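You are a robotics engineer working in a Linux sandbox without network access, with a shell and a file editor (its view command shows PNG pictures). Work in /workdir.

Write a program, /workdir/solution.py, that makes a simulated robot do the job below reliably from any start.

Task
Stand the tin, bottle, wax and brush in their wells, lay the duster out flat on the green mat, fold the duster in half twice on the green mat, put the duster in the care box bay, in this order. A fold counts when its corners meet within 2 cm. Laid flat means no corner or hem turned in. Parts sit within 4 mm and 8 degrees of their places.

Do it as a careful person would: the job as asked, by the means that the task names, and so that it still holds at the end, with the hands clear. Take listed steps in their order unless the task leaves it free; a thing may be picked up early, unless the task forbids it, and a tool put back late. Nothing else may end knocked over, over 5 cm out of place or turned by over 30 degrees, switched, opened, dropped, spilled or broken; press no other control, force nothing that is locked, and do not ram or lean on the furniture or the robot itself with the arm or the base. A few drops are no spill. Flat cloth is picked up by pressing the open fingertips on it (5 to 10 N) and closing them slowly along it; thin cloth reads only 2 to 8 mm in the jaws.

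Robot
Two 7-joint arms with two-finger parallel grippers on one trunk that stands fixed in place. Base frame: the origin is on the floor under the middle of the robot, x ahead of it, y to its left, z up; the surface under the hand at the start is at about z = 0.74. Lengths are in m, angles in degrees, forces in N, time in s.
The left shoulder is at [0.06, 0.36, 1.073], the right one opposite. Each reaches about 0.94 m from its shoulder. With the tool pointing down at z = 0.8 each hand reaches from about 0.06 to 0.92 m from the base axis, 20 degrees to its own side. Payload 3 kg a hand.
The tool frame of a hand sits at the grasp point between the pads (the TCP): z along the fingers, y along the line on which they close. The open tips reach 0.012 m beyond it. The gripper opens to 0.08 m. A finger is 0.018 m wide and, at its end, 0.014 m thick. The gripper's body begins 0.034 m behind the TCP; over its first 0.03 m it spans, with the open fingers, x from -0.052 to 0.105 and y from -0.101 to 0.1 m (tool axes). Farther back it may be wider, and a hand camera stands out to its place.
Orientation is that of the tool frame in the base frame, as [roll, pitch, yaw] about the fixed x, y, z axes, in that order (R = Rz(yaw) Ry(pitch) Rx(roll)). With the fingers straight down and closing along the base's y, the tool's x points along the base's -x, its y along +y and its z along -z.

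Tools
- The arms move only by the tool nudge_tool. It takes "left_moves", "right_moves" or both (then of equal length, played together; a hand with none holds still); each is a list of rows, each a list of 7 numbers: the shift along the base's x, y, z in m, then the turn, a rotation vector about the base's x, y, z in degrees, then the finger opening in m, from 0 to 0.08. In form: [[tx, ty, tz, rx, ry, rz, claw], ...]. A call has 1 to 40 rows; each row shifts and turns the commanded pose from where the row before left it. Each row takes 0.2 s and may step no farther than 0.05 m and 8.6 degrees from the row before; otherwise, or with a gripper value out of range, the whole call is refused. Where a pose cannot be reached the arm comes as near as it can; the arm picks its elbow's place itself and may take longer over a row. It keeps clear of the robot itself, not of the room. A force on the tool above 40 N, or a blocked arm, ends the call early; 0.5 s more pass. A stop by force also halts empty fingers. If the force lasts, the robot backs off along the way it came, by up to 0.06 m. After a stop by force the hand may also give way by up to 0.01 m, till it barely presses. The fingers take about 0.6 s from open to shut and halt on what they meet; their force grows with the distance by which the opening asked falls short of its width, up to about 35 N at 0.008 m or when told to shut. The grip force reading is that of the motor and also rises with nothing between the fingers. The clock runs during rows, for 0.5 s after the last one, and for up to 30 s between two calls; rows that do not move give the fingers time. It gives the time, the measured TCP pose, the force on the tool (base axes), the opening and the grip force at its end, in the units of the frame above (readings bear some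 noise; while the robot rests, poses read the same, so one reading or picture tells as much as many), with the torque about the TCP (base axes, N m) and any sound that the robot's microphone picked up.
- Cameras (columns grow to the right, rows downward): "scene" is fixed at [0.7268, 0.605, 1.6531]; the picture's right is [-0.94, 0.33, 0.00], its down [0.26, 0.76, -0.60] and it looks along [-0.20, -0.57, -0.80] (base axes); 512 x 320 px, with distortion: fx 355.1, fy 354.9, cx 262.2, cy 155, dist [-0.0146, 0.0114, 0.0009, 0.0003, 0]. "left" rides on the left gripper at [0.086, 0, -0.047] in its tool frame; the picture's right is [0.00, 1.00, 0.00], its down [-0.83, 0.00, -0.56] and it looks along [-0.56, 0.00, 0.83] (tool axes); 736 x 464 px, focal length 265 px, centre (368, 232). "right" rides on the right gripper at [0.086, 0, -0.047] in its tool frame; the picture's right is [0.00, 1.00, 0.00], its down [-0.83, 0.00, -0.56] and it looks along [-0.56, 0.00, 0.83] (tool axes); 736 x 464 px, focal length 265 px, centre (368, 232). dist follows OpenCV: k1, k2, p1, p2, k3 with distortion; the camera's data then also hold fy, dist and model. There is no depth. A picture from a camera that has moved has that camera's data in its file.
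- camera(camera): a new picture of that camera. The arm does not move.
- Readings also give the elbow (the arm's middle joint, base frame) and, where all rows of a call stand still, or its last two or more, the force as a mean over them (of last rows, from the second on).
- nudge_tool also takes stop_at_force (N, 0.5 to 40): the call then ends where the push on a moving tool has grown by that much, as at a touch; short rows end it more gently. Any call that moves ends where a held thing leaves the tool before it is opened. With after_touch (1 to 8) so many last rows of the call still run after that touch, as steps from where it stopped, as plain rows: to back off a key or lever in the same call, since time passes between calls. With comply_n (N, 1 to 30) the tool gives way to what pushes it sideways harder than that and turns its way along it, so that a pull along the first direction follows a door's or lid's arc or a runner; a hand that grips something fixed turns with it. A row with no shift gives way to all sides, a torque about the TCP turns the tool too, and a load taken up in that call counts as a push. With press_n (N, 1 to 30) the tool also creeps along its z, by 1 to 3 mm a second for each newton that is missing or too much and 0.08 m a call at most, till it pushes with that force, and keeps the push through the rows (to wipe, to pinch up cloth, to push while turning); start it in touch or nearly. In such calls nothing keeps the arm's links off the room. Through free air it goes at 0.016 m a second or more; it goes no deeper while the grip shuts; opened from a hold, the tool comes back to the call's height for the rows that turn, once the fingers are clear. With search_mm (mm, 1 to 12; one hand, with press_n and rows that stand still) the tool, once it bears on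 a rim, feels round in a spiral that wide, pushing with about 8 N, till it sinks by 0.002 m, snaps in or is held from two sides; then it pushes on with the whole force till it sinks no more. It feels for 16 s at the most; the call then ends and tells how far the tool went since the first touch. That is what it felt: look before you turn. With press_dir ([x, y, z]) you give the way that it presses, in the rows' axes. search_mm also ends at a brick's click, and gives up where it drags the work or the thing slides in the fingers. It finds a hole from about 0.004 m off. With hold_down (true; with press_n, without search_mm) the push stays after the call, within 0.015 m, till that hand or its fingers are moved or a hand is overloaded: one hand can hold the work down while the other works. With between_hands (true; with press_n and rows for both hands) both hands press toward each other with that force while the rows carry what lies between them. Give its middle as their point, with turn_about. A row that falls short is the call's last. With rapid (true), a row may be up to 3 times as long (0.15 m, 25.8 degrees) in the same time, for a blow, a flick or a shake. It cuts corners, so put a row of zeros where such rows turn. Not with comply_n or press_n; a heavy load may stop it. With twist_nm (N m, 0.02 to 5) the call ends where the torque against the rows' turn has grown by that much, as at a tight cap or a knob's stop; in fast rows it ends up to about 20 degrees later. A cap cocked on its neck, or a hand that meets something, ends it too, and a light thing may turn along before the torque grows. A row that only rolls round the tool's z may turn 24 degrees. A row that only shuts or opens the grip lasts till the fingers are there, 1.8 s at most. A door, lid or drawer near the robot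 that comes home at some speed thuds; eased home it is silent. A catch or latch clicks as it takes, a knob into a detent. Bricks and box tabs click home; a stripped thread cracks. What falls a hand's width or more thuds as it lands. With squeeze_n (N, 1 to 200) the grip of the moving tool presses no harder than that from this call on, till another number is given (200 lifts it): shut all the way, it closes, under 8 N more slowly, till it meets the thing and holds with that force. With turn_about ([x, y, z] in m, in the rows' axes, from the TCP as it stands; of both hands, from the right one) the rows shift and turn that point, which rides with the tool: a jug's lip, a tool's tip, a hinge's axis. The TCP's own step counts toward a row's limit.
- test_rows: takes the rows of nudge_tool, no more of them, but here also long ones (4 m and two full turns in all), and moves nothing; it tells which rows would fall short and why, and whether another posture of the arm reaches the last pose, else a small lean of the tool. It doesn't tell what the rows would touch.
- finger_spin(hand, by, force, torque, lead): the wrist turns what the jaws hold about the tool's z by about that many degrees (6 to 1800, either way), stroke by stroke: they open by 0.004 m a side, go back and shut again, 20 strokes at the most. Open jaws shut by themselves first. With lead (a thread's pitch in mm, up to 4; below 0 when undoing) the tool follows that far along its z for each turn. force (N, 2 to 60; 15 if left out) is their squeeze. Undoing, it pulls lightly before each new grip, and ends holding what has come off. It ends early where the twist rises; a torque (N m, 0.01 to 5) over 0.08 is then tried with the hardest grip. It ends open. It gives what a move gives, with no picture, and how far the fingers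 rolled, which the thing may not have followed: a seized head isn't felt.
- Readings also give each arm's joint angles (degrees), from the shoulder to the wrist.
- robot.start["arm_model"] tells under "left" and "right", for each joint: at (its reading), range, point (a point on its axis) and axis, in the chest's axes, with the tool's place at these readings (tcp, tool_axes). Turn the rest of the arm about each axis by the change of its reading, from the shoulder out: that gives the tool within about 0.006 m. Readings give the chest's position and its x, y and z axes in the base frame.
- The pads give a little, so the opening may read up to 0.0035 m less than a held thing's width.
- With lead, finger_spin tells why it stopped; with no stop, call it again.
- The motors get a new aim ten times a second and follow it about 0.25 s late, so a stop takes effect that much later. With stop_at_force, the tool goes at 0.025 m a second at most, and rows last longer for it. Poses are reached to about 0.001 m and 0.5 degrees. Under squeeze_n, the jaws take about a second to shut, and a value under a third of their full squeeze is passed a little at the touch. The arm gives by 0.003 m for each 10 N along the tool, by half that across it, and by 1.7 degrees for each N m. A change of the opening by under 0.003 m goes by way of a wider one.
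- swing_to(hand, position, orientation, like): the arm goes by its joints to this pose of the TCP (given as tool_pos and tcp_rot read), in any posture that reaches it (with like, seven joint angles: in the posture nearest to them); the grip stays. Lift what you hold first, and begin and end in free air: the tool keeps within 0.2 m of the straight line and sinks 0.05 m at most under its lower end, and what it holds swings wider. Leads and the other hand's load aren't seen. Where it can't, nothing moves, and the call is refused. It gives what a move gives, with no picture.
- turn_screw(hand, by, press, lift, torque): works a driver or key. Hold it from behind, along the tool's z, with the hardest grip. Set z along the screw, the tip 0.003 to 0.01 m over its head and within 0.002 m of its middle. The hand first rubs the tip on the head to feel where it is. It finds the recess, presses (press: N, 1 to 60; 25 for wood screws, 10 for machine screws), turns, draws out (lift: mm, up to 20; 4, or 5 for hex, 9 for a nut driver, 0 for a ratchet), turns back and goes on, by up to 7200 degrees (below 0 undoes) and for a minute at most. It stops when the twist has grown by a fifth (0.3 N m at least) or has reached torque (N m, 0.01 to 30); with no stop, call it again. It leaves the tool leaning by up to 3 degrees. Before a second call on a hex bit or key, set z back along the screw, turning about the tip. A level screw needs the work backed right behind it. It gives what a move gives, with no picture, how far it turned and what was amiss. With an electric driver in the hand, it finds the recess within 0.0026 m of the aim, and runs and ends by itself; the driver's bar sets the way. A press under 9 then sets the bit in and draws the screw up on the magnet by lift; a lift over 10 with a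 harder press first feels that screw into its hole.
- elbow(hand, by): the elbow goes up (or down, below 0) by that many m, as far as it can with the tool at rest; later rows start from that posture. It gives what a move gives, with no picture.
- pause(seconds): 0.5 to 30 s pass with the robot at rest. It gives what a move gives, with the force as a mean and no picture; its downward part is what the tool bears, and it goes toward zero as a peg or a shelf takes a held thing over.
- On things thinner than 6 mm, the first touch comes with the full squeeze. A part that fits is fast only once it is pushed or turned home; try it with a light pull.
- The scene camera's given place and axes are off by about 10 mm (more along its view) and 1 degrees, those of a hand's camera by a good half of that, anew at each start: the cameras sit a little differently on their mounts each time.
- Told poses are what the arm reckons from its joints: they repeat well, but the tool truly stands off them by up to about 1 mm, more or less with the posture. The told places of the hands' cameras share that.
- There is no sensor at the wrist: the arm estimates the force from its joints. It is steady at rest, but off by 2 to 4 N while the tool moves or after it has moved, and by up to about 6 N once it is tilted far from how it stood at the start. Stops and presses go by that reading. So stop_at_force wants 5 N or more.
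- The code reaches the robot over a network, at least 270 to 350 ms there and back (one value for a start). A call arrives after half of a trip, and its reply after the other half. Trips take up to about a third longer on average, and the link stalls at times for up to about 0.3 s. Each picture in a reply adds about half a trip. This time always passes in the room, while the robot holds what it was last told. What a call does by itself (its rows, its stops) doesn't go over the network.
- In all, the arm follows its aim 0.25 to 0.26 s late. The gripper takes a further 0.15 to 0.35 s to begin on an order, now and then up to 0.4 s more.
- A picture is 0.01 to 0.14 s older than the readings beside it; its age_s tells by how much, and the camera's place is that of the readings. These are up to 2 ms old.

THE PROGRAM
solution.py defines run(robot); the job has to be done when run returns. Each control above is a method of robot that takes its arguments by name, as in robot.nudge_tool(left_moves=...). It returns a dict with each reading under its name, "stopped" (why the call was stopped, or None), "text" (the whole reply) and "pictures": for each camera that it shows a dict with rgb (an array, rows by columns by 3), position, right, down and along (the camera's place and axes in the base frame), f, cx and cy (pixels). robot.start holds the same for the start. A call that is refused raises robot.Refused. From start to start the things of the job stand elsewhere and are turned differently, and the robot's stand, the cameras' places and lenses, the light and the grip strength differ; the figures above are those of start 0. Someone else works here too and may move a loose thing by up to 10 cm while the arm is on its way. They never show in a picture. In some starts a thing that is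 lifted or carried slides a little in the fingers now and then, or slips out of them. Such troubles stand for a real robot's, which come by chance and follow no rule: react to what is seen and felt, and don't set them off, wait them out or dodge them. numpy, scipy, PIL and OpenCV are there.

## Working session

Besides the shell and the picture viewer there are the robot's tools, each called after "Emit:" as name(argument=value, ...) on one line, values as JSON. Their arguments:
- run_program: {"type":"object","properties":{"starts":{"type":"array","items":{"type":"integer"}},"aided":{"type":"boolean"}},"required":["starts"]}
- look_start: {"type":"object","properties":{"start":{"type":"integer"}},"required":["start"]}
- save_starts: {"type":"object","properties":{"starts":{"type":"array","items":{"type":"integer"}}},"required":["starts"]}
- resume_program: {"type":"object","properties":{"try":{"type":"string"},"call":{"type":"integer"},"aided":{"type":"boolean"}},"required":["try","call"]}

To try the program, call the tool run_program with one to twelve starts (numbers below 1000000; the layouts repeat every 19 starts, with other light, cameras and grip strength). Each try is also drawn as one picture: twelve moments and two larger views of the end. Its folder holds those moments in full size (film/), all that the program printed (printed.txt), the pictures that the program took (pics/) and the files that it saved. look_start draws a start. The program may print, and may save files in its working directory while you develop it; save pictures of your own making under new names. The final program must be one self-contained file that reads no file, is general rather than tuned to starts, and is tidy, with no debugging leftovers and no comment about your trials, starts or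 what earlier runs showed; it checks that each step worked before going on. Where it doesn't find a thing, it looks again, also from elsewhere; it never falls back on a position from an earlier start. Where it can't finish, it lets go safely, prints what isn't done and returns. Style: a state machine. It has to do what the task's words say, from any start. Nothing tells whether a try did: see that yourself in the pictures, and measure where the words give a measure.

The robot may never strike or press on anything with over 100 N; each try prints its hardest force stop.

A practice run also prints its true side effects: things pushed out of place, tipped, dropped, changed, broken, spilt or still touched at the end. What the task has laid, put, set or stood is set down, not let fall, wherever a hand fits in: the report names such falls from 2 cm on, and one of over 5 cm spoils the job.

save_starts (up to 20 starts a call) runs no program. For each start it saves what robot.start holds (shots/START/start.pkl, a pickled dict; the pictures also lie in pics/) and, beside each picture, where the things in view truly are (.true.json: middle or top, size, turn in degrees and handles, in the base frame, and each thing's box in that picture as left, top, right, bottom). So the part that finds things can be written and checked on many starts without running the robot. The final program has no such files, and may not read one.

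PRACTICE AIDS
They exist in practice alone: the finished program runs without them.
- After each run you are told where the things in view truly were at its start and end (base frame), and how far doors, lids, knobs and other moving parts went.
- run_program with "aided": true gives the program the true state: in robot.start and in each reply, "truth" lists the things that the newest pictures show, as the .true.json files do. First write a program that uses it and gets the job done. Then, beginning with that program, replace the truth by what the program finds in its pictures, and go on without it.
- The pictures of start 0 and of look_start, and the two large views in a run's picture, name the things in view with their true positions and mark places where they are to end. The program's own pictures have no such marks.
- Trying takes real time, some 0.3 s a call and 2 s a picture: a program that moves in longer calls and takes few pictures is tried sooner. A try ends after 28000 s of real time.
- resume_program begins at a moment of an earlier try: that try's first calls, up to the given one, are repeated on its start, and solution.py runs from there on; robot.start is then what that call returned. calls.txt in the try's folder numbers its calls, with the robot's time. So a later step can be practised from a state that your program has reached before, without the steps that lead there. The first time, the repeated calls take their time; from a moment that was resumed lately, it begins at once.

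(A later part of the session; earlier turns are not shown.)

Emit:
run_program(starts=[133,134,135,136,137,139,141,143,145,146,147,151], aided=true)

```text
start 133: the program ran to its end; ended at 947 s after 308 calls; force stops 0; side effects: none; picture: runs/057_start133/film.png
truly, at the start (base frame, m): dubbin tin middle [0.516, -0.058, 0.754], turned -47.0 degrees; oil bottle middle [0.491, 0.395, 0.779], turned 116.0 degrees; wax block middle [0.525, 0.259, 0.757], turned 28.0 degrees; horsehair brush middle [0.511, 0.152, 0.757], turned -6.0 degrees; duster middle [0.75, -0.063, 0.759], its own corners [[0.72, 0.035, 0.741], [0.735, -0.064, 0.741], [0.814, -0.114, 0.755], [0.663, -0.088, 0.741]], 23% lying open; green mat top [0.678, -0.08, 0.74], turned -90.0 degrees; care box bay top [0.691, 0.245, 0.746], turned -90.0 degrees; wooden care box middle [0.728, 0.245, 0.753], turned -90.0 degrees
truly, at the end (base frame, m): dubbin tin middle [0.828, 0.326, 0.76], turned -54.0 degrees; oil bottle middle [0.827, 0.261, 0.785], turned 124.0 degrees; wax block middle [0.828, 0.212, 0.763], turned 90.0 degrees; horsehair brush middle [0.826, 0.159, 0.763], turned 90.0 degrees; duster middle [0.694, -0.124, 0.75], its own corners [[0.54, -0.076, 0.747], [0.708, 0.037, 0.741], [0.664, -0.183, 0.75], [0.707, -0.263, 0.764]], 44% lying open; green mat top [0.678, -0.08, 0.74], turned -90.0 degrees; care box bay top [0.691, 0.245, 0.746], turned -90.0 degrees; order box right lid wing middle [0.589, 0.688, 0.741], turned to 0.0 degrees (shut 90.0, open 0.0); order box right back ear middle [0.58, 0.8, 0.741], turned to 0.0 degrees (shut 90.0, open 0.0); order box lid flap middle [0.698, 0.588, 0.741], turned to 0.0 degrees (shut 90.0, open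 0.0); order box lid middle [0.698, 0.691, 0.741], turned to 0.0 degrees (shut 90.0, open 0.0)
truly, parts that move: order box right lid wing turns from 90 (shut) to 0 (open) degrees: 0 at the start, 0 to 0 on the way, 0 at the end; order box right back ear turns from 90 (shut) to 0 (open) degrees: 0 at the start, 0 to 0 on the way, 0 at the end; order box lid flap turns from 90 (shut) to 0 (open) degrees: 0 at the start, 0 to 0 on the way, 0 at the end; order box lid turns from 90 (shut) to 0 (open) degrees: 0 at the start, 0 to 0 on the way, 0 at the end; order box left lid wing turns from 90 (shut) to 0 (open) degrees: 0 at the start, 0 to 0 on the way, 0 at the end

start 134: the program ran to its end; ended at 941 s after 301 calls; force stops 1, the hardest at 40 N; side effects: none; picture: runs/057_start134/film.png
truly, at the start (base frame, m): dubbin tin middle [0.475, 0.015, 0.754], turned 110.0 degrees; oil bottle middle [0.414, 0.154, 0.779], turned 110.0 degrees; wax block middle [0.477, 0.118, 0.757], turned 51.0 degrees; horsehair brush middle [0.538, 0.363, 0.757], turned -93.0 degrees; duster middle [0.644, -0.105, 0.757], its own corners [[0.561, -0.01, 0.742], [0.638, -0.084, 0.741], [0.776, -0.12, 0.741], [0.579, -0.137, 0.741]], 28% lying open; green mat top [0.628, -0.13, 0.74], turned -90.0 degrees; care box bay top [0.641, 0.195, 0.746], turned -90.0 degrees; wooden care box middle [0.678, 0.195, 0.753], turned -90.0 degrees; pocket panel middle [0.718, -0.445, 0.759], turned -90.0 degrees; order box lid flap middle [0.648, 0.538, 0.741], turned to 0.0 degrees (shut 90.0, open 0.0)
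truly, at the end (base frame, m): dubbin tin middle [0.779, 0.276, 0.76], turned 103.0 degrees; oil bottle middle [0.78, 0.212, 0.785], turned 105.0 degrees; wax block middle [0.78, 0.162, 0.763], turned 90.0 degrees; horsehair brush middle [0.781, 0.109, 0.763], turned -90.0 degrees; duster middle [0.639, -0.144, 0.747], its own corners [[0.519, -0.108, 0.744], [0.685, -0.325, 0.762], [0.505, -0.179, 0.741], [0.661, 0.012, 0.741]], 47% lying open; green mat top [0.628, -0.13, 0.74], turned -90.0 degrees; care box bay top [0.642, 0.195, 0.746], turned -90.0 degrees; order box right lid wing middle [0.539, 0.638, 0.741], turned to 0.0 degrees (shut 90.0, open 0.0); order box right back ear middle [0.53, 0.75, 0.741], turned to 0.0 degrees (shut 90.0, open 0.0); order box lid flap middle [0.648, 0.538, 0.741], turned to 0.0 degrees (shut 90.0, open 0.0); order box lid middle [0.648, 0.641, 0.741], turned to 0.0 degrees (shut 90.0, open 0.0); order box back wall middle [0.648, 0.749, 0.741], turned to -0.0 degrees (shut 90.0, open 0.0); order box right side middle [0.53, 0.861, 0.741], turned to 0.0 degrees (shut 90.0, open 0.0)
truly, parts that move: order box lid flap turns from 90 (shut) to 0 (open) degrees: 0 at the start, 0 to 0 on the way, 0 at the end; order box right lid wing turns from 90 (shut) to 0 (open) degrees: 0 at the start, 0 to 0 on the way, 0 at the end; order box right back ear turns from 90 (shut) to 0 (open) degrees: 0 at the start, 0 to 0 on the way, 0 at the end; order box lid turns from 90 (shut) to 0 (open) degrees: 0 at the start, 0 to 0 on the way, 0 at the end; order box back wall turns from 90 (shut) to 0 (open) degrees: -0 at the start, -0 to -0 on the way, -0 at the end; order box right side turns from 90 (shut) to 0 (open) degrees: 0 at the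 start, 0 to 0 on the way, 0 at the end; order box left lid wing turns from 90 (shut) to 0 (open) degrees: 0 at the start, 0 to 0 on the way, 0 at the end; order box left back ear turns from 90 (shut) to 0 (open) degrees: 0 at the start, 0 to 0 on the way, 0 at the end

start 135: the program ran to its end; ended at 955 s after 329 calls; force stops 0; side effects: none; picture: runs/057_start135/film.png
truly, at the start (base frame, m): dubbin tin middle [0.391, 0.13, 0.754], turned 131.0 degrees; oil bottle middle [0.426, 0.237, 0.779], turned -109.0 degrees; wax block middle [0.51, -0.164, 0.757], turned -140.0 degrees; horsehair brush middle [0.411, 0.017, 0.757], turned 117.0 degrees; duster middle [0.588, -0.202, 0.761], its own corners [[0.581, -0.094, 0.741], [0.581, -0.187, 0.741], [0.673, -0.309, 0.747], [0.543, -0.158, 0.75]], 19% lying open; green mat top [0.578, -0.23, 0.74], turned -90.0 degrees; care box bay top [0.591, 0.095, 0.746], turned -90.0 degrees; wooden care box middle [0.628, 0.095, 0.753], turned -90.0 degrees; pocket panel middle [0.668, -0.545, 0.759], turned -90.0 degrees; flap panel middle [0.758, -0.545, 0.759], turned -90.0 degrees
truly, at the end (base frame, m): dubbin tin middle [0.727, 0.176, 0.76], turned 131.0 degrees; oil bottle middle [0.728, 0.111, 0.785], turned -116.0 degrees; wax block middle [0.727, 0.06, 0.763], turned -88.0 degrees; horsehair brush middle [0.728, 0.011, 0.763], turned 90.0 degrees; duster middle [0.608, -0.2, 0.742], its own corners [[0.759, -0.339, 0.751], [0.714, -0.126, 0.741], [0.462, -0.05, 0.75], [0.468, -0.344, 0.745]], 94% lying open; green mat top [0.578, -0.23, 0.74], turned -90.0 degrees; care box bay top [0.59, 0.095, 0.746], turned -90.0 degrees
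truly, parts that move: order box lid turns from 90 (shut) to 0 (open) degrees: 0 at the start, 0 to 0 on the way, 0 at the end; order box back wall turns from 90 (shut) to 0 (open) degrees: -0 at the start, -0 to -0 on the way, -0 at the end; order box lid flap turns from 90 (shut) to 0 (open) degrees: 0 at the start, 0 to 0 on the way, 0 at the end; order box left lid wing turns from 90 (shut) to 0 (open) degrees: 0 at the start, 0 to 0 on the way, 0 at the end; order box left back ear turns from 90 (shut) to 0 (open) degrees: 0 at the start, 0 to 0 on the way, 0 at the end; order box right lid wing turns from 90 (shut) to 0 (open) degrees: 0 at the start, 0 to 0 on the way, 0 at the end; order box right back ear turns from 90 (shut) to 0 (open) degrees: 0 at the start, 0 to 0 on the way, 0 at the end; order box right side turns from 90 (shut) to 0 (open) degrees: 0 at the start, 0 to 0 on the way, 0 at the end
Setback: the wax is not in sight
Setback: the brush is not in sight
Setback: the fingers did not take up the cloth
Setback: the fingers did not take up the cloth

start 136: the program ran to its end; ended at 779 s after 260 calls; force stops 0; side effects: none; picture: runs/057_start136/film.png
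truly, at the start (base frame, m): dubbin tin middle [0.465, 0.283, 0.754], turned -109.0 degrees; oil bottle middle [0.442, 0.139, 0.779], turned 144.0 degrees; wax block middle [0.477, 0.006, 0.757], turned 159.0 degrees; horsehair brush middle [0.498, -0.071, 0.757], turned -122.0 degrees; duster middle [0.62, -0.273, 0.759], its own corners [[0.615, -0.166, 0.741], [0.624, -0.263, 0.741], [0.706, -0.378, 0.741], [0.566, -0.225, 0.741]], 20% lying open; green mat top [0.628, -0.23, 0.74], turned -90.0 degrees; care box bay top [0.641, 0.095, 0.746], turned -90.0 degrees; wooden care box middle [0.678, 0.095, 0.753], turned -90.0 degrees; order box lid flap middle [0.648, 0.438, 0.741], turned to 0.0 degrees (shut 90.0, open 0.0)
truly, at the end (base frame, m): dubbin tin middle [0.778, 0.171, 0.76], turned -105.0 degrees; oil bottle middle [0.776, 0.109, 0.785], turned 142.0 degrees; wax block middle [0.776, 0.058, 0.763], turned 89.0 degrees; horsehair brush middle [0.773, 0.006, 0.763], turned -92.0 degrees; duster middle [0.606, 0.067, 0.751], its own corners [[0.536, 0.004, 0.773], [0.537, 0.007, 0.75], [0.537, 0.004, 0.748], [0.537, 0.008, 0.747]], 25% lying open; green mat top [0.628, -0.23, 0.74], turned -90.0 degrees; care box bay top [0.639, 0.096, 0.746], turned -92.0 degrees; order box right lid wing middle [0.539, 0.538, 0.741], turned to 0.0 degrees (shut 90.0, open 0.0); order box right back ear middle [0.53, 0.65, 0.741], turned to 0.0 degrees (shut 90.0, open 0.0); order box right side middle [0.53, 0.761, 0.741], turned to 0.0 degrees (shut 90.0, open 0.0); order box lid middle [0.648, 0.541, 0.741], turned to 0.0 degrees (shut 90.0, open 0.0); order box back wall middle [0.648, 0.649, 0.741], turned to -0.0 degrees (shut 90.0, open 0.0); order box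 lid flap middle [0.648, 0.438, 0.741], turned to 0.0 degrees (shut 90.0, open 0.0); pocket panel middle [0.718, -0.545, 0.759], turned -90.0 degrees; order box middle [0.648, 0.761, 0.741], turned 180.0 degrees; order box right front ear middle [0.53, 0.873, 0.741], turned to -0.0 degrees (shut 90.0, open 0.0)
truly, parts that move: order box lid flap turns from 90 (shut) to 0 (open) degrees: 0 at the start, 0 to 0 on the way, 0 at the end; order box right lid wing turns from 90 (shut) to 0 (open) degrees: 0 at the start, 0 to 0 on the way, 0 at the end; order box right back ear turns from 90 (shut) to 0 (open) degrees: 0 at the start, 0 to 0 on the way, 0 at the end; order box right side turns from 90 (shut) to 0 (open) degrees: 0 at the start, 0 to 0 on the way, 0 at the end; order box lid turns from 90 (shut) to 0 (open) degrees: 0 at the start, 0 to 0 on the way, 0 at the end; order box back wall turns from 90 (shut) to 0 (open) degrees: -0 at the start, -0 to -0 on the way, -0 at the end; order box right front ear turns from 90 (shut) to 0 (open) degrees: -0 at the start, -0 to -0 on the way, -0 at the end; order box left lid wing turns from 90 (shut) to 0 (open) degrees: 0 at the start, 0 to 0 on the way, 0 at the end
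Setback: the right arm fell short
The job is done.

start 137: the program ran to its end; ended at 973 s after 330 calls; force stops 0; side effects: none; picture: runs/057_start137/film.png
truly, at the start (base frame, m): dubbin tin middle [0.39, 0.327, 0.754], turned -102.0 degrees; oil bottle middle [0.54, 0.419, 0.779], turned -92.0 degrees; wax block middle [0.44, 0.245, 0.757], turned 98.0 degrees; horsehair brush middle [0.589, 0.079, 0.757], turned -108.0 degrees; duster middle [0.55, -0.101, 0.761], its own corners [[0.49, -0.003, 0.741], [0.542, -0.099, 0.741], [0.671, -0.155, 0.748], [0.484, -0.101, 0.741]], 22% lying open; green mat top [0.578, -0.08, 0.74], turned -90.0 degrees; care box bay top [0.591, 0.245, 0.746], turned -90.0 degrees; wooden care box middle [0.628, 0.245, 0.753], turned -90.0 degrees; pocket panel middle [0.668, -0.395, 0.759], turned -90.0 degrees; order box lid flap middle [0.598, 0.587, 0.741], turned to 0.0 degrees (shut 90.0, open 0.0); ring tab middle [0.863, -0.317, 0.759], turned -90.0 degrees; flap panel middle [0.758, -0.395, 0.759], turned -90.0 degrees
truly, at the end (base frame, m): dubbin tin middle [0.73, 0.326, 0.76], turned -109.0 degrees; oil bottle middle [0.728, 0.261, 0.785], turned -86.0 degrees; wax block middle [0.729, 0.21, 0.763], turned 90.0 degrees; horsehair brush middle [0.728, 0.16, 0.763], turned -90.0 degrees; duster middle [0.516, -0.084, 0.743], its own corners [[0.451, -0.23, 0.741], [0.449, -0.227, 0.748], [0.444, 0.056, 0.754], [0.45, 0.057, 0.743]], 48% lying open; green mat top [0.578, -0.08, 0.74], turned -90.0 degrees; care box bay top [0.591, 0.245, 0.746], turned -90.0 degrees; order box right lid wing middle [0.489, 0.688, 0.741], turned to 0.0 degrees (shut 90.0, open 0.0); order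 box lid flap middle [0.598, 0.587, 0.741], turned to 0.0 degrees (shut 90.0, open 0.0); order box lid middle [0.598, 0.691, 0.741], turned to 0.0 degrees (shut 90.0, open 0.0); order box right back ear middle [0.48, 0.8, 0.741], turned to 0.0 degrees (shut 90.0, open 0.0); order box back wall middle [0.598, 0.799, 0.741], turned to -0.0 degrees (shut 90.0, open 0.0); order box left lid wing middle [0.707, 0.688, 0.741], turned to 0.0 degrees (shut 90.0, open 0.0); order box right side middle [0.48, 0.911, 0.741], turned to 0.0 degrees (shut 90.0, open 0.0)
truly, parts that move: order box lid flap turns from 90 (shut) to 0 (open) degrees: 0 at the start, 0 to 0 on the way, 0 at the end; order box right lid wing turns from 90 (shut) to 0 (open) degrees: 0 at the start, 0 to 0 on the way, 0 at the end; order box lid turns from 90 (shut) to 0 (open) degrees: 0 at the start, 0 to 0 on the way, 0 at the end; order box back wall turns from 90 (shut) to 0 (open) degrees: -0 at the start, -0 to -0 on the way, -0 at the end; order box left lid wing turns from 90 (shut) to 0 (open) degrees: 0 at the start, 0 to 0 on the way, 0 at the end; order box left back ear turns from 90 (shut) to 0 (open) degrees: 0 at the start, 0 to 0 on the way, 0 at the end; order box right back ear turns from 90 (shut) to 0 (open) degrees: 0 at the start, 0 to 0 on the way, 0 at the end; order box right side turns from 90 (shut) to 0 (open) degrees: 0 at the start, 0 to 0 on the way, 0 at the end
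Setback: the fingers did not take up the cloth
Setback: the fingers did not take up the cloth
Setback: the fingers did not take up the cloth

start 139: the program ran to its end; ended at 1123 s after 372 calls; force stops 2, the hardest at 40 N; side effects: none; picture: runs/057_start139/film.png
truly, at the start (base frame, m): dubbin tin middle [0.37, 0.273, 0.754], turned 39.0 degrees; oil bottle middle [0.447, 0.363, 0.779], turned -109.0 degrees; wax block middle [0.354, -0.01, 0.757], turned 84.0 degrees; horsehair brush middle [0.398, 0.113, 0.757], turned -167.0 degrees; duster middle [0.55, -0.121, 0.76], its own corners [[0.522, -0.017, 0.741], [0.542, -0.124, 0.741], [0.656, -0.205, 0.755], [0.465, -0.116, 0.741]], 26% lying open; green mat top [0.528, -0.13, 0.74], turned -90.0 degrees; care box bay top [0.541, 0.195, 0.746], turned -90.0 degrees; wooden care box middle [0.578, 0.195, 0.753], turned -90.0 degrees; order box lid flap middle [0.548, 0.537, 0.741], turned to 0.0 degrees (shut 90.0, open 0.0)
truly, at the end (base frame, m): dubbin tin middle [0.678, 0.275, 0.76], turned 29.0 degrees; oil bottle middle [0.677, 0.213, 0.785], turned -109.0 degrees; wax block middle [0.677, 0.161, 0.763], turned 90.0 degrees; horsehair brush middle [0.675, 0.11, 0.763], turned -90.0 degrees; duster middle [0.479, -0.257, 0.748], its own corners [[0.547, -0.161, 0.741], [0.514, -0.382, 0.75], [0.52, -0.392, 0.741], [0.555, -0.158, 0.752]], 36% lying open; green mat top [0.528, -0.13, 0.74], turned -90.0 degrees; care box bay top [0.539, 0.195, 0.746], turned -90.0 degrees; order box right lid wing middle [0.439, 0.638, 0.741], turned to 0.0 degrees (shut 90.0, open 0.0); order box lid flap middle [0.548, 0.537, 0.741], turned to 0.0 degrees (shut 90.0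, open 0.0); order box lid middle [0.548, 0.641, 0.741], turned to 0.0 degrees (shut 90.0, open 0.0); order box right back ear middle [0.43, 0.75, 0.741], turned to 0.0 degrees (shut 90.0, open 0.0); order box back wall middle [0.548, 0.749, 0.741], turned to -0.0 degrees (shut 90.0, open 0.0); order box left lid wing middle [0.657, 0.638, 0.741], turned to 0.0 degrees (shut 90.0, open 0.0); order box left back ear middle [0.666, 0.75, 0.741], turned to 0.0 degrees (shut 90.0, open 0.0); order box middle [0.548, 0.861, 0.741], turned 180.0 degrees
truly, parts that move: order box lid flap turns from 90 (shut) to 0 (open) degrees: 0 at the start, 0 to 0 on the way, 0 at the end; order box right lid wing turns from 90 (shut) to 0 (open) degrees: 0 at the start, 0 to 0 on the way, 0 at the end; order box lid turns from 90 (shut) to 0 (open) degrees: 0 at the start, 0 to 0 on the way, 0 at the end; order box right back ear turns from 90 (shut) to 0 (open) degrees: 0 at the start, 0 to 0 on the way, 0 at the end; order box back wall turns from 90 (shut) to 0 (open) degrees: -0 at the start, -0 to -0 on the way, -0 at the end; order box left lid wing turns from 90 (shut) to 0 (open) degrees: 0 at the start, 0 to 0 on the way, 0 at the end; order box right side turns from 90 (shut) to 0 (open) degrees: 0 at the start, 0 to 0 on the way, 0 at the end; order box left back ear turns from 90 (shut) to 0 (open) degrees: 0 at the start, 0 to 0 on the way, 0 at the end
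Setback: the fingers did not take up the cloth

start 141: the program ran to its end; ended at 1047 s after 350 calls; force stops 0; side effects: none; picture: runs/057_start141/film.png
truly, at the start (base frame, m): dubbin tin middle [0.371, 0.16, 0.754], turned -75.0 degrees; oil bottle middle [0.418, 0.233, 0.779], turned -56.0 degrees; wax block middle [0.428, 0.323, 0.757], turned 18.0 degrees; horsehair brush middle [0.427, 0.025, 0.757], turned 47.0 degrees; duster middle [0.543, -0.191, 0.764], its own corners [[0.525, -0.079, 0.741], [0.509, -0.202, 0.741], [0.632, -0.244, 0.743], [0.49, -0.17, 0.755]], 17% lying open; green mat top [0.578, -0.18, 0.74], turned -90.0 degrees; care box bay top [0.591, 0.145, 0.746], turned -90.0 degrees; wooden care box middle [0.628, 0.145, 0.753], turned -90.0 degrees; pocket panel middle [0.668, -0.495, 0.759], turned -90.0 degrees; order box lid flap middle [0.598, 0.487, 0.741], turned to 0.0 degrees (shut 90.0, open 0.0); flap panel middle [0.758, -0.495, 0.759], turned -90.0 degrees
truly, at the end (base frame, m): dubbin tin middle [0.73, 0.225, 0.76], turned -83.0 degrees; oil bottle middle [0.728, 0.161, 0.785], turned -60.0 degrees; wax block middle [0.727, 0.111, 0.763], turned 90.0 degrees; horsehair brush middle [0.73, 0.059, 0.763], turned 90.0 degrees; duster middle [0.525, -0.29, 0.751], its own corners [[0.558, -0.44, 0.743], [0.53, -0.431, 0.771], [0.581, -0.206, 0.741], [0.596, -0.201, 0.745]], 32% lying open; green mat top [0.578, -0.18, 0.74], turned -90.0 degrees; care box bay top [0.591, 0.145, 0.746], turned -90.0 degrees; order box right lid wing middle [0.489, 0.588, 0.741], turned to 0.0 degrees (shut 90.0, open 0.0); order box right back ear middle [0.48, 0.7, 0.741], turned to 0.0 degrees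 (shut 90.0, open 0.0); order box lid middle [0.598, 0.591, 0.741], turned to 0.0 degrees (shut 90.0, open 0.0); order box lid flap middle [0.598, 0.487, 0.741], turned to 0.0 degrees (shut 90.0, open 0.0); order box back wall middle [0.598, 0.699, 0.741], turned to -0.0 degrees (shut 90.0, open 0.0); order box right side middle [0.48, 0.811, 0.741], turned to 0.0 degrees (shut 90.0, open 0.0); order box middle [0.598, 0.811, 0.741], turned 180.0 degrees; order box left lid wing middle [0.707, 0.588, 0.741], turned to 0.0 degrees (shut 90.0, open 0.0); order box left back ear middle [0.716, 0.7, 0.741], turned to 0.0 degrees (shut 90.0, open 0.0)
truly, parts that move: order box lid flap turns from 90 (shut) to 0 (open) degrees: 0 at the start, 0 to 0 on the way, 0 at the end; order box right lid wing turns from 90 (shut) to 0 (open) degrees: 0 at the start, 0 to 0 on the way, 0 at the end; order box right back ear turns from 90 (shut) to 0 (open) degrees: 0 at the start, 0 to 0 on the way, 0 at the end; order box lid turns from 90 (shut) to 0 (open) degrees: 0 at the start, 0 to 0 on the way, 0 at the end; order box back wall turns from 90 (shut) to 0 (open) degrees: -0 at the start, -0 to -0 on the way, -0 at the end; order box right side turns from 90 (shut) to 0 (open) degrees: 0 at the start, 0 to 0 on the way, 0 at the end; order box left lid wing turns from 90 (shut) to 0 (open) degrees: 0 at the start, 0 to 0 on the way, 0 at the end; order box left back ear turns from 90 (shut) to 0 (open) degrees: 0 at the start, 0 to 0 on the way, 0 at the end
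Setback: the duster has slipped out of the jaws
Setback: the fingers did not take up the cloth

start 143: the program ran to its end; ended at 716 s after 244 calls; force stops 0; side effects: none; picture: runs/057_start143/film.png
truly, at the start (base frame, m): dubbin tin middle [0.609, 0.21, 0.754], turned 82.0 degrees; oil bottle middle [0.536, 0.047, 0.779], turned -109.0 degrees; wax block middle [0.552, -0.011, 0.757], turned 105.0 degrees; horsehair brush middle [0.666, -0.189, 0.757], turned 180.0 degrees; duster middle [0.721, -0.299, 0.761], its own corners [[0.653, -0.223, 0.744], [0.713, -0.289, 0.741], [0.836, -0.356, 0.746], [0.659, -0.288, 0.741]], 24% lying open; care box bay top [0.741, 0.045, 0.746], turned -90.0 degrees; order box lid flap middle [0.748, 0.387, 0.741], turned to 0.0 degrees (shut 90.0, open 0.0); wooden care box middle [0.778, 0.045, 0.753], turned -90.0 degrees; order box right lid wing middle [0.639, 0.488, 0.741], turned to 0.0 degrees (shut 90.0, open 0.0); order box lid middle [0.748, 0.491, 0.741], turned to 0.0 degrees (shut 90.0, open 0.0)
truly, at the end (base frame, m): dubbin tin middle [0.878, 0.126, 0.76], turned 78.0 degrees; oil bottle middle [0.877, 0.062, 0.785], turned -94.0 degrees; wax block middle [0.879, 0.011, 0.763], turned 89.0 degrees; horsehair brush middle [0.878, -0.039, 0.763], turned -90.0 degrees; duster middle [0.73, 0.014, 0.75], its own corners [[0.661, -0.054, 0.758], [0.661, -0.059, 0.747], [0.662, -0.062, 0.751], [0.664, -0.059, 0.757]], 26% lying open; green mat top [0.728, -0.28, 0.74], turned -90.0 degrees; care box bay top [0.741, 0.045, 0.746], turned -90.0 degrees; order box right back ear middle [0.63, 0.6, 0.741], turned to 0.0 degrees (shut 90.0, open 0.0); order box right lid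 wing middle [0.639, 0.488, 0.741], turned to 0.0 degrees (shut 90.0, open 0.0); order box right side middle [0.63, 0.711, 0.741], turned to 0.0 degrees (shut 90.0, open 0.0); order box right front ear middle [0.63, 0.823, 0.741], turned to -0.0 degrees (shut 90.0, open 0.0); order box back wall middle [0.748, 0.599, 0.741], turned to -0.0 degrees (shut 90.0, open 0.0)
truly, parts that move: order box lid flap turns from 90 (shut) to 0 (open) degrees: 0 at the start, 0 to 0 on the way, 0 at the end; order box right lid wing turns from 90 (shut) to 0 (open) degrees: 0 at the start, 0 to 0 on the way, 0 at the end; order box lid turns from 90 (shut) to 0 (open) degrees: 0 at the start, 0 to 0 on the way, 0 at the end; order box right back ear turns from 90 (shut) to 0 (open) degrees: 0 at the start, 0 to 0 on the way, 0 at the end; order box right side turns from 90 (shut) to 0 (open) degrees: 0 at the start, 0 to 0 on the way, 0 at the end; order box right front ear turns from 90 (shut) to 0 (open) degrees: -0 at the start, -0 to -0 on the way, -0 at the end; order box back wall turns from 90 (shut) to 0 (open) degrees: -0 at the start, -0 to -0 on the way, -0 at the end; order box left lid wing turns from 90 (shut) to 0 (open) degrees: 0 at the start, 0 to 0 on the way, 0 at the end
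Setback: the right arm fell short
The job is done.

start 145: the program ran to its end; ended at 1029 s after 340 calls; force stops 0; side effects: none; picture: runs/057_start145/film.png
truly, at the start (base frame, m): dubbin tin middle [0.479, 0.256, 0.754], turned -147.0 degrees; oil bottle middle [0.433, 0.134, 0.779], turned 16.0 degrees; wax block middle [0.491, 0.123, 0.757], turned 145.0 degrees; horsehair brush middle [0.565, -0.031, 0.757], turned -8.0 degrees; duster middle [0.645, -0.151, 0.76], its own corners [[0.632, -0.042, 0.741], [0.654, -0.131, 0.741], [0.739, -0.244, 0.747], [0.575, -0.118, 0.741]], 22% lying open; green mat top [0.628, -0.13, 0.74], turned -90.0 degrees; care box bay top [0.641, 0.195, 0.746], turned -90.0 degrees; wooden care box middle [0.678, 0.195, 0.753], turned -90.0 degrees; order box lid flap middle [0.648, 0.537, 0.741], turned to 0.0 degrees (shut 90.0, open 0.0); order box right lid wing middle [0.539, 0.638, 0.741], turned to 0.0 degrees (shut 90.0, open 0.0); pocket panel middle [0.718, -0.445, 0.759], turned -90.0 degrees; order box lid middle [0.648, 0.641, 0.741], turned to 0.0 degrees (shut 90.0, open 0.0)
truly, at the end (base frame, m): dubbin tin middle [0.78, 0.275, 0.76], turned -138.0 degrees; oil bottle middle [0.779, 0.211, 0.785], turned 15.0 degrees; wax block middle [0.779, 0.159, 0.763], turned 90.0 degrees; horsehair brush middle [0.782, 0.11, 0.763], turned 90.0 degrees; duster middle [0.613, 0.16, 0.751], its own corners [[0.544, 0.088, 0.761], [0.544, 0.092, 0.747], [0.548, 0.085, 0.752], [0.545, 0.09, 0.752]], 25% lying open; green mat top [0.628, -0.13, 0.74], turned -90.0 degrees; care box bay top [0.643, 0.194, 0.746], turned -90.0 degrees; order box right lid wing middle [0.539, 0.638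, 0.741], turned to 0.0 degrees (shut 90.0, open 0.0); order box right back ear middle [0.53, 0.75, 0.741], turned to 0.0 degrees (shut 90.0, open 0.0); order box lid flap middle [0.648, 0.537, 0.741], turned to 0.0 degrees (shut 90.0, open 0.0); order box lid middle [0.648, 0.641, 0.741], turned to 0.0 degrees (shut 90.0, open 0.0); order box back wall middle [0.648, 0.749, 0.741], turned to -0.0 degrees (shut 90.0, open 0.0); order box right side middle [0.53, 0.861, 0.741], turned to 0.0 degrees (shut 90.0, open 0.0); pocket panel middle [0.727, -0.443, 0.759], turned -91.0 degrees
truly, parts that move: order box lid flap turns from 90 (shut) to 0 (open) degrees: 0 at the start, 0 to 0 on the way, 0 at the end; order box right lid wing turns from 90 (shut) to 0 (open) degrees: 0 at the start, 0 to 0 on the way, 0 at the end; order box lid turns from 90 (shut) to 0 (open) degrees: 0 at the start, 0 to 0 on the way, 0 at the end; order box right back ear turns from 90 (shut) to 0 (open) degrees: 0 at the start, 0 to 0 on the way, 0 at the end; order box back wall turns from 90 (shut) to 0 (open) degrees: -0 at the start, -0 to -0 on the way, -0 at the end; order box right side turns from 90 (shut) to 0 (open) degrees: 0 at the start, 0 to 0 on the way, 0 at the end; order box left lid wing turns from 90 (shut) to 0 (open) degrees: 0 at the start, 0 to 0 on the way, 0 at the end
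Setback: the fingers did not take up the cloth
Setback: the right arm fell short
The job is done.

start 146: the program ran to its end; ended at 999 s after 324 calls; force stops 0; side effects: none; picture: runs/057_start146/film.png
truly, at the start (base frame, m): dubbin tin middle [0.427, 0.103, 0.754], turned -108.0 degrees; oil bottle middle [0.375, 0.197, 0.779], turned -99.0 degrees; wax block middle [0.405, 0.034, 0.757], turned 57.0 degrees; horsehair brush middle [0.498, -0.052, 0.757], turned 58.0 degrees; duster middle [0.571, -0.16, 0.762], its own corners [[0.487, -0.091, 0.742], [0.57, -0.141, 0.741], [0.708, -0.174, 0.741], [0.502, -0.177, 0.754]], 19% lying open; green mat top [0.578, -0.18, 0.74], turned -90.0 degrees; care box bay top [0.591, 0.145, 0.746], turned -90.0 degrees; pocket panel middle [0.668, -0.495, 0.759], turned -90.0 degrees; wooden care box middle [0.628, 0.145, 0.753], turned -90.0 degrees; flap panel middle [0.758, -0.495, 0.759], turned -90.0 degrees; panel rest middle [0.773, -0.495, 0.748], turned -90.0 degrees; ring tab middle [0.863, -0.417, 0.759], turned -90.0 degrees; order box lid flap middle [0.598, 0.487, 0.741], turned to 0.0 degrees (shut 90.0, open 0.0); cat badge middle [0.86, -0.495, 0.759], turned -90.0 degrees
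truly, at the end (base frame, m): dubbin tin middle [0.729, 0.226, 0.76], turned -100.0 degrees; oil bottle middle [0.729, 0.162, 0.785], turned -105.0 degrees; wax block middle [0.728, 0.111, 0.763], turned 90.0 degrees; horsehair brush middle [0.728, 0.06, 0.763], turned 89.0 degrees; duster middle [0.582, 0.124, 0.751], its own corners [[0.523, 0.048, 0.762], [0.521, 0.057, 0.757], [0.521, 0.041, 0.747], [0.521, 0.044, 0.749]], 25% lying open; green mat top [0.578, -0.18, 0.74], turned -90.0 degrees; care box bay top [0.591, 0.145, 0.746], turned -90.0 degrees; order box right lid wing middle [0.489, 0.588, 0.741], turned to 0.0 degrees (shut 90.0, open 0.0); order box right back ear middle [0.48, 0.7, 0.741], turned to 0.0 degrees (shut 90.0, open 0.0); order box lid middle [0.598, 0.591, 0.741], turned to 0.0 degrees (shut 90.0, open 0.0); order box lid flap middle [0.598, 0.487, 0.741], turned to 0.0 degrees (shut 90.0, open 0.0); order box back wall middle [0.598, 0.699, 0.741], turned to -0.0 degrees (shut 90.0, open 0.0); order box right side middle [0.48, 0.811, 0.741], turned to 0.0 degrees (shut 90.0, open 0.0); pocket panel middle [0.668, -0.495, 0.759], turned -90.0 degrees; order box middle [0.598, 0.811, 0.741], turned 180.0 degrees; order box left lid wing middle [0.707, 0.588, 0.741], turned to 0.0 degrees (shut 90.0, open 0.0)
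truly, parts that move: order box lid flap turns from 90 (shut) to 0 (open) degrees: 0 at the start, 0 to 0 on the way, 0 at the end; order box right lid wing turns from 90 (shut) to 0 (open) degrees: 0 at the start, 0 to 0 on the way, 0 at the end; order box right back ear turns from 90 (shut) to 0 (open) degrees: 0 at the start, 0 to 0 on the way, 0 at the end; order box lid turns from 90 (shut) to 0 (open) degrees: 0 at the start, 0 to 0 on the way, 0 at the end; order box back wall turns from 90 (shut) to 0 (open) degrees: -0 at the start, -0 to -0 on the way, -0 at the end; order box left lid wing turns from 90 (shut) to 0 (open) degrees: 0 at the start, 0 to 0 on the way, 0 at the end; order box left back ear turns from 90 (shut) to 0 (open) degrees: 0 at the start, 0 to 0 on the way, 0 at the end; order box right side turns from 90 (shut) to 0 (open) degrees: 0 at the start, 0 to 0 on the way, 0 at the end
Setback: stopped in row 15 (left hand): the held thing left the tool; the commanded pose is now the measured one
Setback: the right arm fell short
The job is done.

start 147: the program ran to its end; ended at 895 s after 311 calls; force stops 0; side effects: none; picture: runs/057_start147/film.png
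truly, at the start (base frame, m): dubbin tin middle [0.573, 0.184, 0.754], turned -171.0 degrees; oil bottle middle [0.716, 0.011, 0.779], turned -123.0 degrees; wax block middle [0.608, -0.015, 0.757], turned 136.0 degrees; horsehair brush middle [0.562, 0.104, 0.757], turned 153.0 degrees; duster middle [0.757, -0.147, 0.765], its own corners [[0.695, -0.063, 0.741], [0.755, -0.146, 0.741], [0.881, -0.18, 0.748], [0.701, -0.137, 0.741]], 18% lying open; green mat top [0.728, -0.13, 0.74], turned -90.0 degrees; care box bay top [0.741, 0.195, 0.746], turned -90.0 degrees; wooden care box middle [0.778, 0.195, 0.753], turned -90.0 degrees
truly, at the end (base frame, m): dubbin tin middle [0.878, 0.275, 0.76], turned -169.0 degrees; oil bottle middle [0.879, 0.213, 0.785], turned -132.0 degrees; wax block middle [0.88, 0.163, 0.763], turned 90.0 degrees; horsehair brush middle [0.878, 0.112, 0.763], turned 90.0 degrees; duster middle [0.715, 0.154, 0.751], its own corners [[0.654, 0.083, 0.758], [0.651, 0.082, 0.757], [0.651, 0.082, 0.747], [0.651, 0.09, 0.766]], 26% lying open; green mat top [0.728, -0.13, 0.74], turned -90.0 degrees; care box bay top [0.741, 0.196, 0.746], turned -90.0 degrees; order box right lid wing middle [0.639, 0.638, 0.741], turned to 0.0 degrees (shut 90.0, open 0.0); order box right back ear middle [0.63, 0.75, 0.741], turned to 0.0 degrees (shut 90.0, open 0.0); order box lid flap middle [0.748, 0.538, 0.741], turned to 0.0 degrees (shut 90.0, open 0.0)
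truly, parts that move: order box right lid wing turns from 90 (shut) to 0 (open) degrees: 0 at the start, 0 to 0 on the way, 0 at the end; order box right back ear turns from 90 (shut) to 0 (open) degrees: 0 at the start, 0 to 0 on the way, 0 at the end; order box lid flap turns from 90 (shut) to 0 (open) degrees: 0 at the start, 0 to 0 on the way, 0 at the end; order box left lid wing turns from 90 (shut) to 0 (open) degrees: 0 at the start, 0 to 0 on the way, 0 at the end; order box lid turns from 90 (shut) to 0 (open) degrees: 0 at the start, 0 to 0 on the way, 0 at the end
Setback: the fingers did not take up the cloth
Setback: the fingers did not take up the cloth
Setback: the right arm fell short
The job is done.

start 151: the program ran to its end; ended at 1053 s after 347 calls; force stops 2, the hardest at 40 N; side effects: none; picture: runs/057_start151/film.png
truly, at the start (base frame, m): dubbin tin middle [0.38, 0.186, 0.754], turned -91.0 degrees; oil bottle middle [0.343, 0.274, 0.779], turned 67.0 degrees; wax block middle [0.43, -0.072, 0.757], turned 48.0 degrees; horsehair brush middle [0.374, 0.098, 0.757], turned 97.0 degrees; duster middle [0.551, -0.223, 0.758], its own corners [[0.548, -0.11, 0.741], [0.565, -0.207, 0.741], [0.641, -0.33, 0.741], [0.472, -0.205, 0.741]], 27% lying open; green mat top [0.528, -0.18, 0.74], turned -90.0 degrees; care box bay top [0.541, 0.145, 0.746], turned -90.0 degrees; wooden care box middle [0.578, 0.145, 0.753], turned -90.0 degrees; pocket panel middle [0.618, -0.495, 0.759], turned -90.0 degrees; order box lid flap middle [0.548, 0.488, 0.741], turned to 0.0 degrees (shut 90.0, open 0.0); flap panel middle [0.708, -0.495, 0.759], turned -90.0 degrees; panel rest middle [0.723, -0.495, 0.748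], turned -90.0 degrees; ring tab middle [0.813, -0.417, 0.759], turned -90.0 degrees
truly, at the end (base frame, m): dubbin tin middle [0.677, 0.225, 0.76], turned -98.0 degrees; oil bottle middle [0.679, 0.162, 0.785], turned 64.0 degrees; wax block middle [0.677, 0.111, 0.763], turned 91.0 degrees; horsehair brush middle [0.679, 0.06, 0.763], turned 90.0 degrees; duster middle [0.595, -0.186, 0.743], its own corners [[0.733, -0.328, 0.741], [0.755, -0.094, 0.741], [0.461, -0.123, 0.743], [0.442, -0.315, 0.741]], 82% lying open; green mat top [0.528, -0.18, 0.74], turned -90.0 degrees; care box bay top [0.541, 0.145, 0.746], turned -90.0 degrees; order box right lid wing middle [0.439, 0.588, 0.741], turned to 0.0 degrees (shut 90.0, open 0.0); order box right back ear middle [0.43, 0.7, 0.741], turned to 0.0 degrees (shut 90.0, open 0.0); order box lid middle [0.548, 0.591, 0.741], turned to 0.0 degrees (shut 90.0, open 0.0); order box lid flap middle [0.548, 0.488, 0.741], turned to 0.0 degrees (shut 90.0, open 0.0); order box back wall middle [0.548, 0.699, 0.741], turned to -0.0 degrees (shut 90.0, open 0.0); order box right side middle [0.43, 0.811, 0.741], turned to 0.0 degrees (shut 90.0, open 0.0); order box left lid wing middle [0.657, 0.588, 0.741], turned to 0.0 degrees (shut 90.0, open 0.0); order box middle [0.548, 0.811, 0.741], turned 180.0 degrees; order box left back ear middle [0.666, 0.7, 0.741], turned to 0.0 degrees (shut 90.0, open 0.0)
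truly, parts that move: order box lid flap turns from 90 (shut) to 0 (open) degrees: 0 at the start, 0 to 0 on the way, 0 at the end; order box right lid wing turns from 90 (shut) to 0 (open) degrees: 0 at the start, 0 to 0 on the way, 0 at the end; order box right back ear turns from 90 (shut) to 0 (open) degrees: 0 at the start, 0 to 0 on the way, 0 at the end; order box lid turns from 90 (shut) to 0 (open) degrees: 0 at the start, 0 to 0 on the way, 0 at the end; order box back wall turns from 90 (shut) to 0 (open) degrees: -0 at the start, -0 to -0 on the way, -0 at the end; order box right side turns from 90 (shut) to 0 (open) degrees: 0 at the start, 0 to 0 on the way, 0 at the end; order box left lid wing turns from 90 (shut) to 0 (open) degrees: 0 at the start, 0 to 0 on the way, 0 at the end; order box left back ear turns from 90 (shut) to 0 (open) degrees: 0 at the start, 0 to 0 on the way, 0 at the end
Setback: the fingers did not take up the cloth
```

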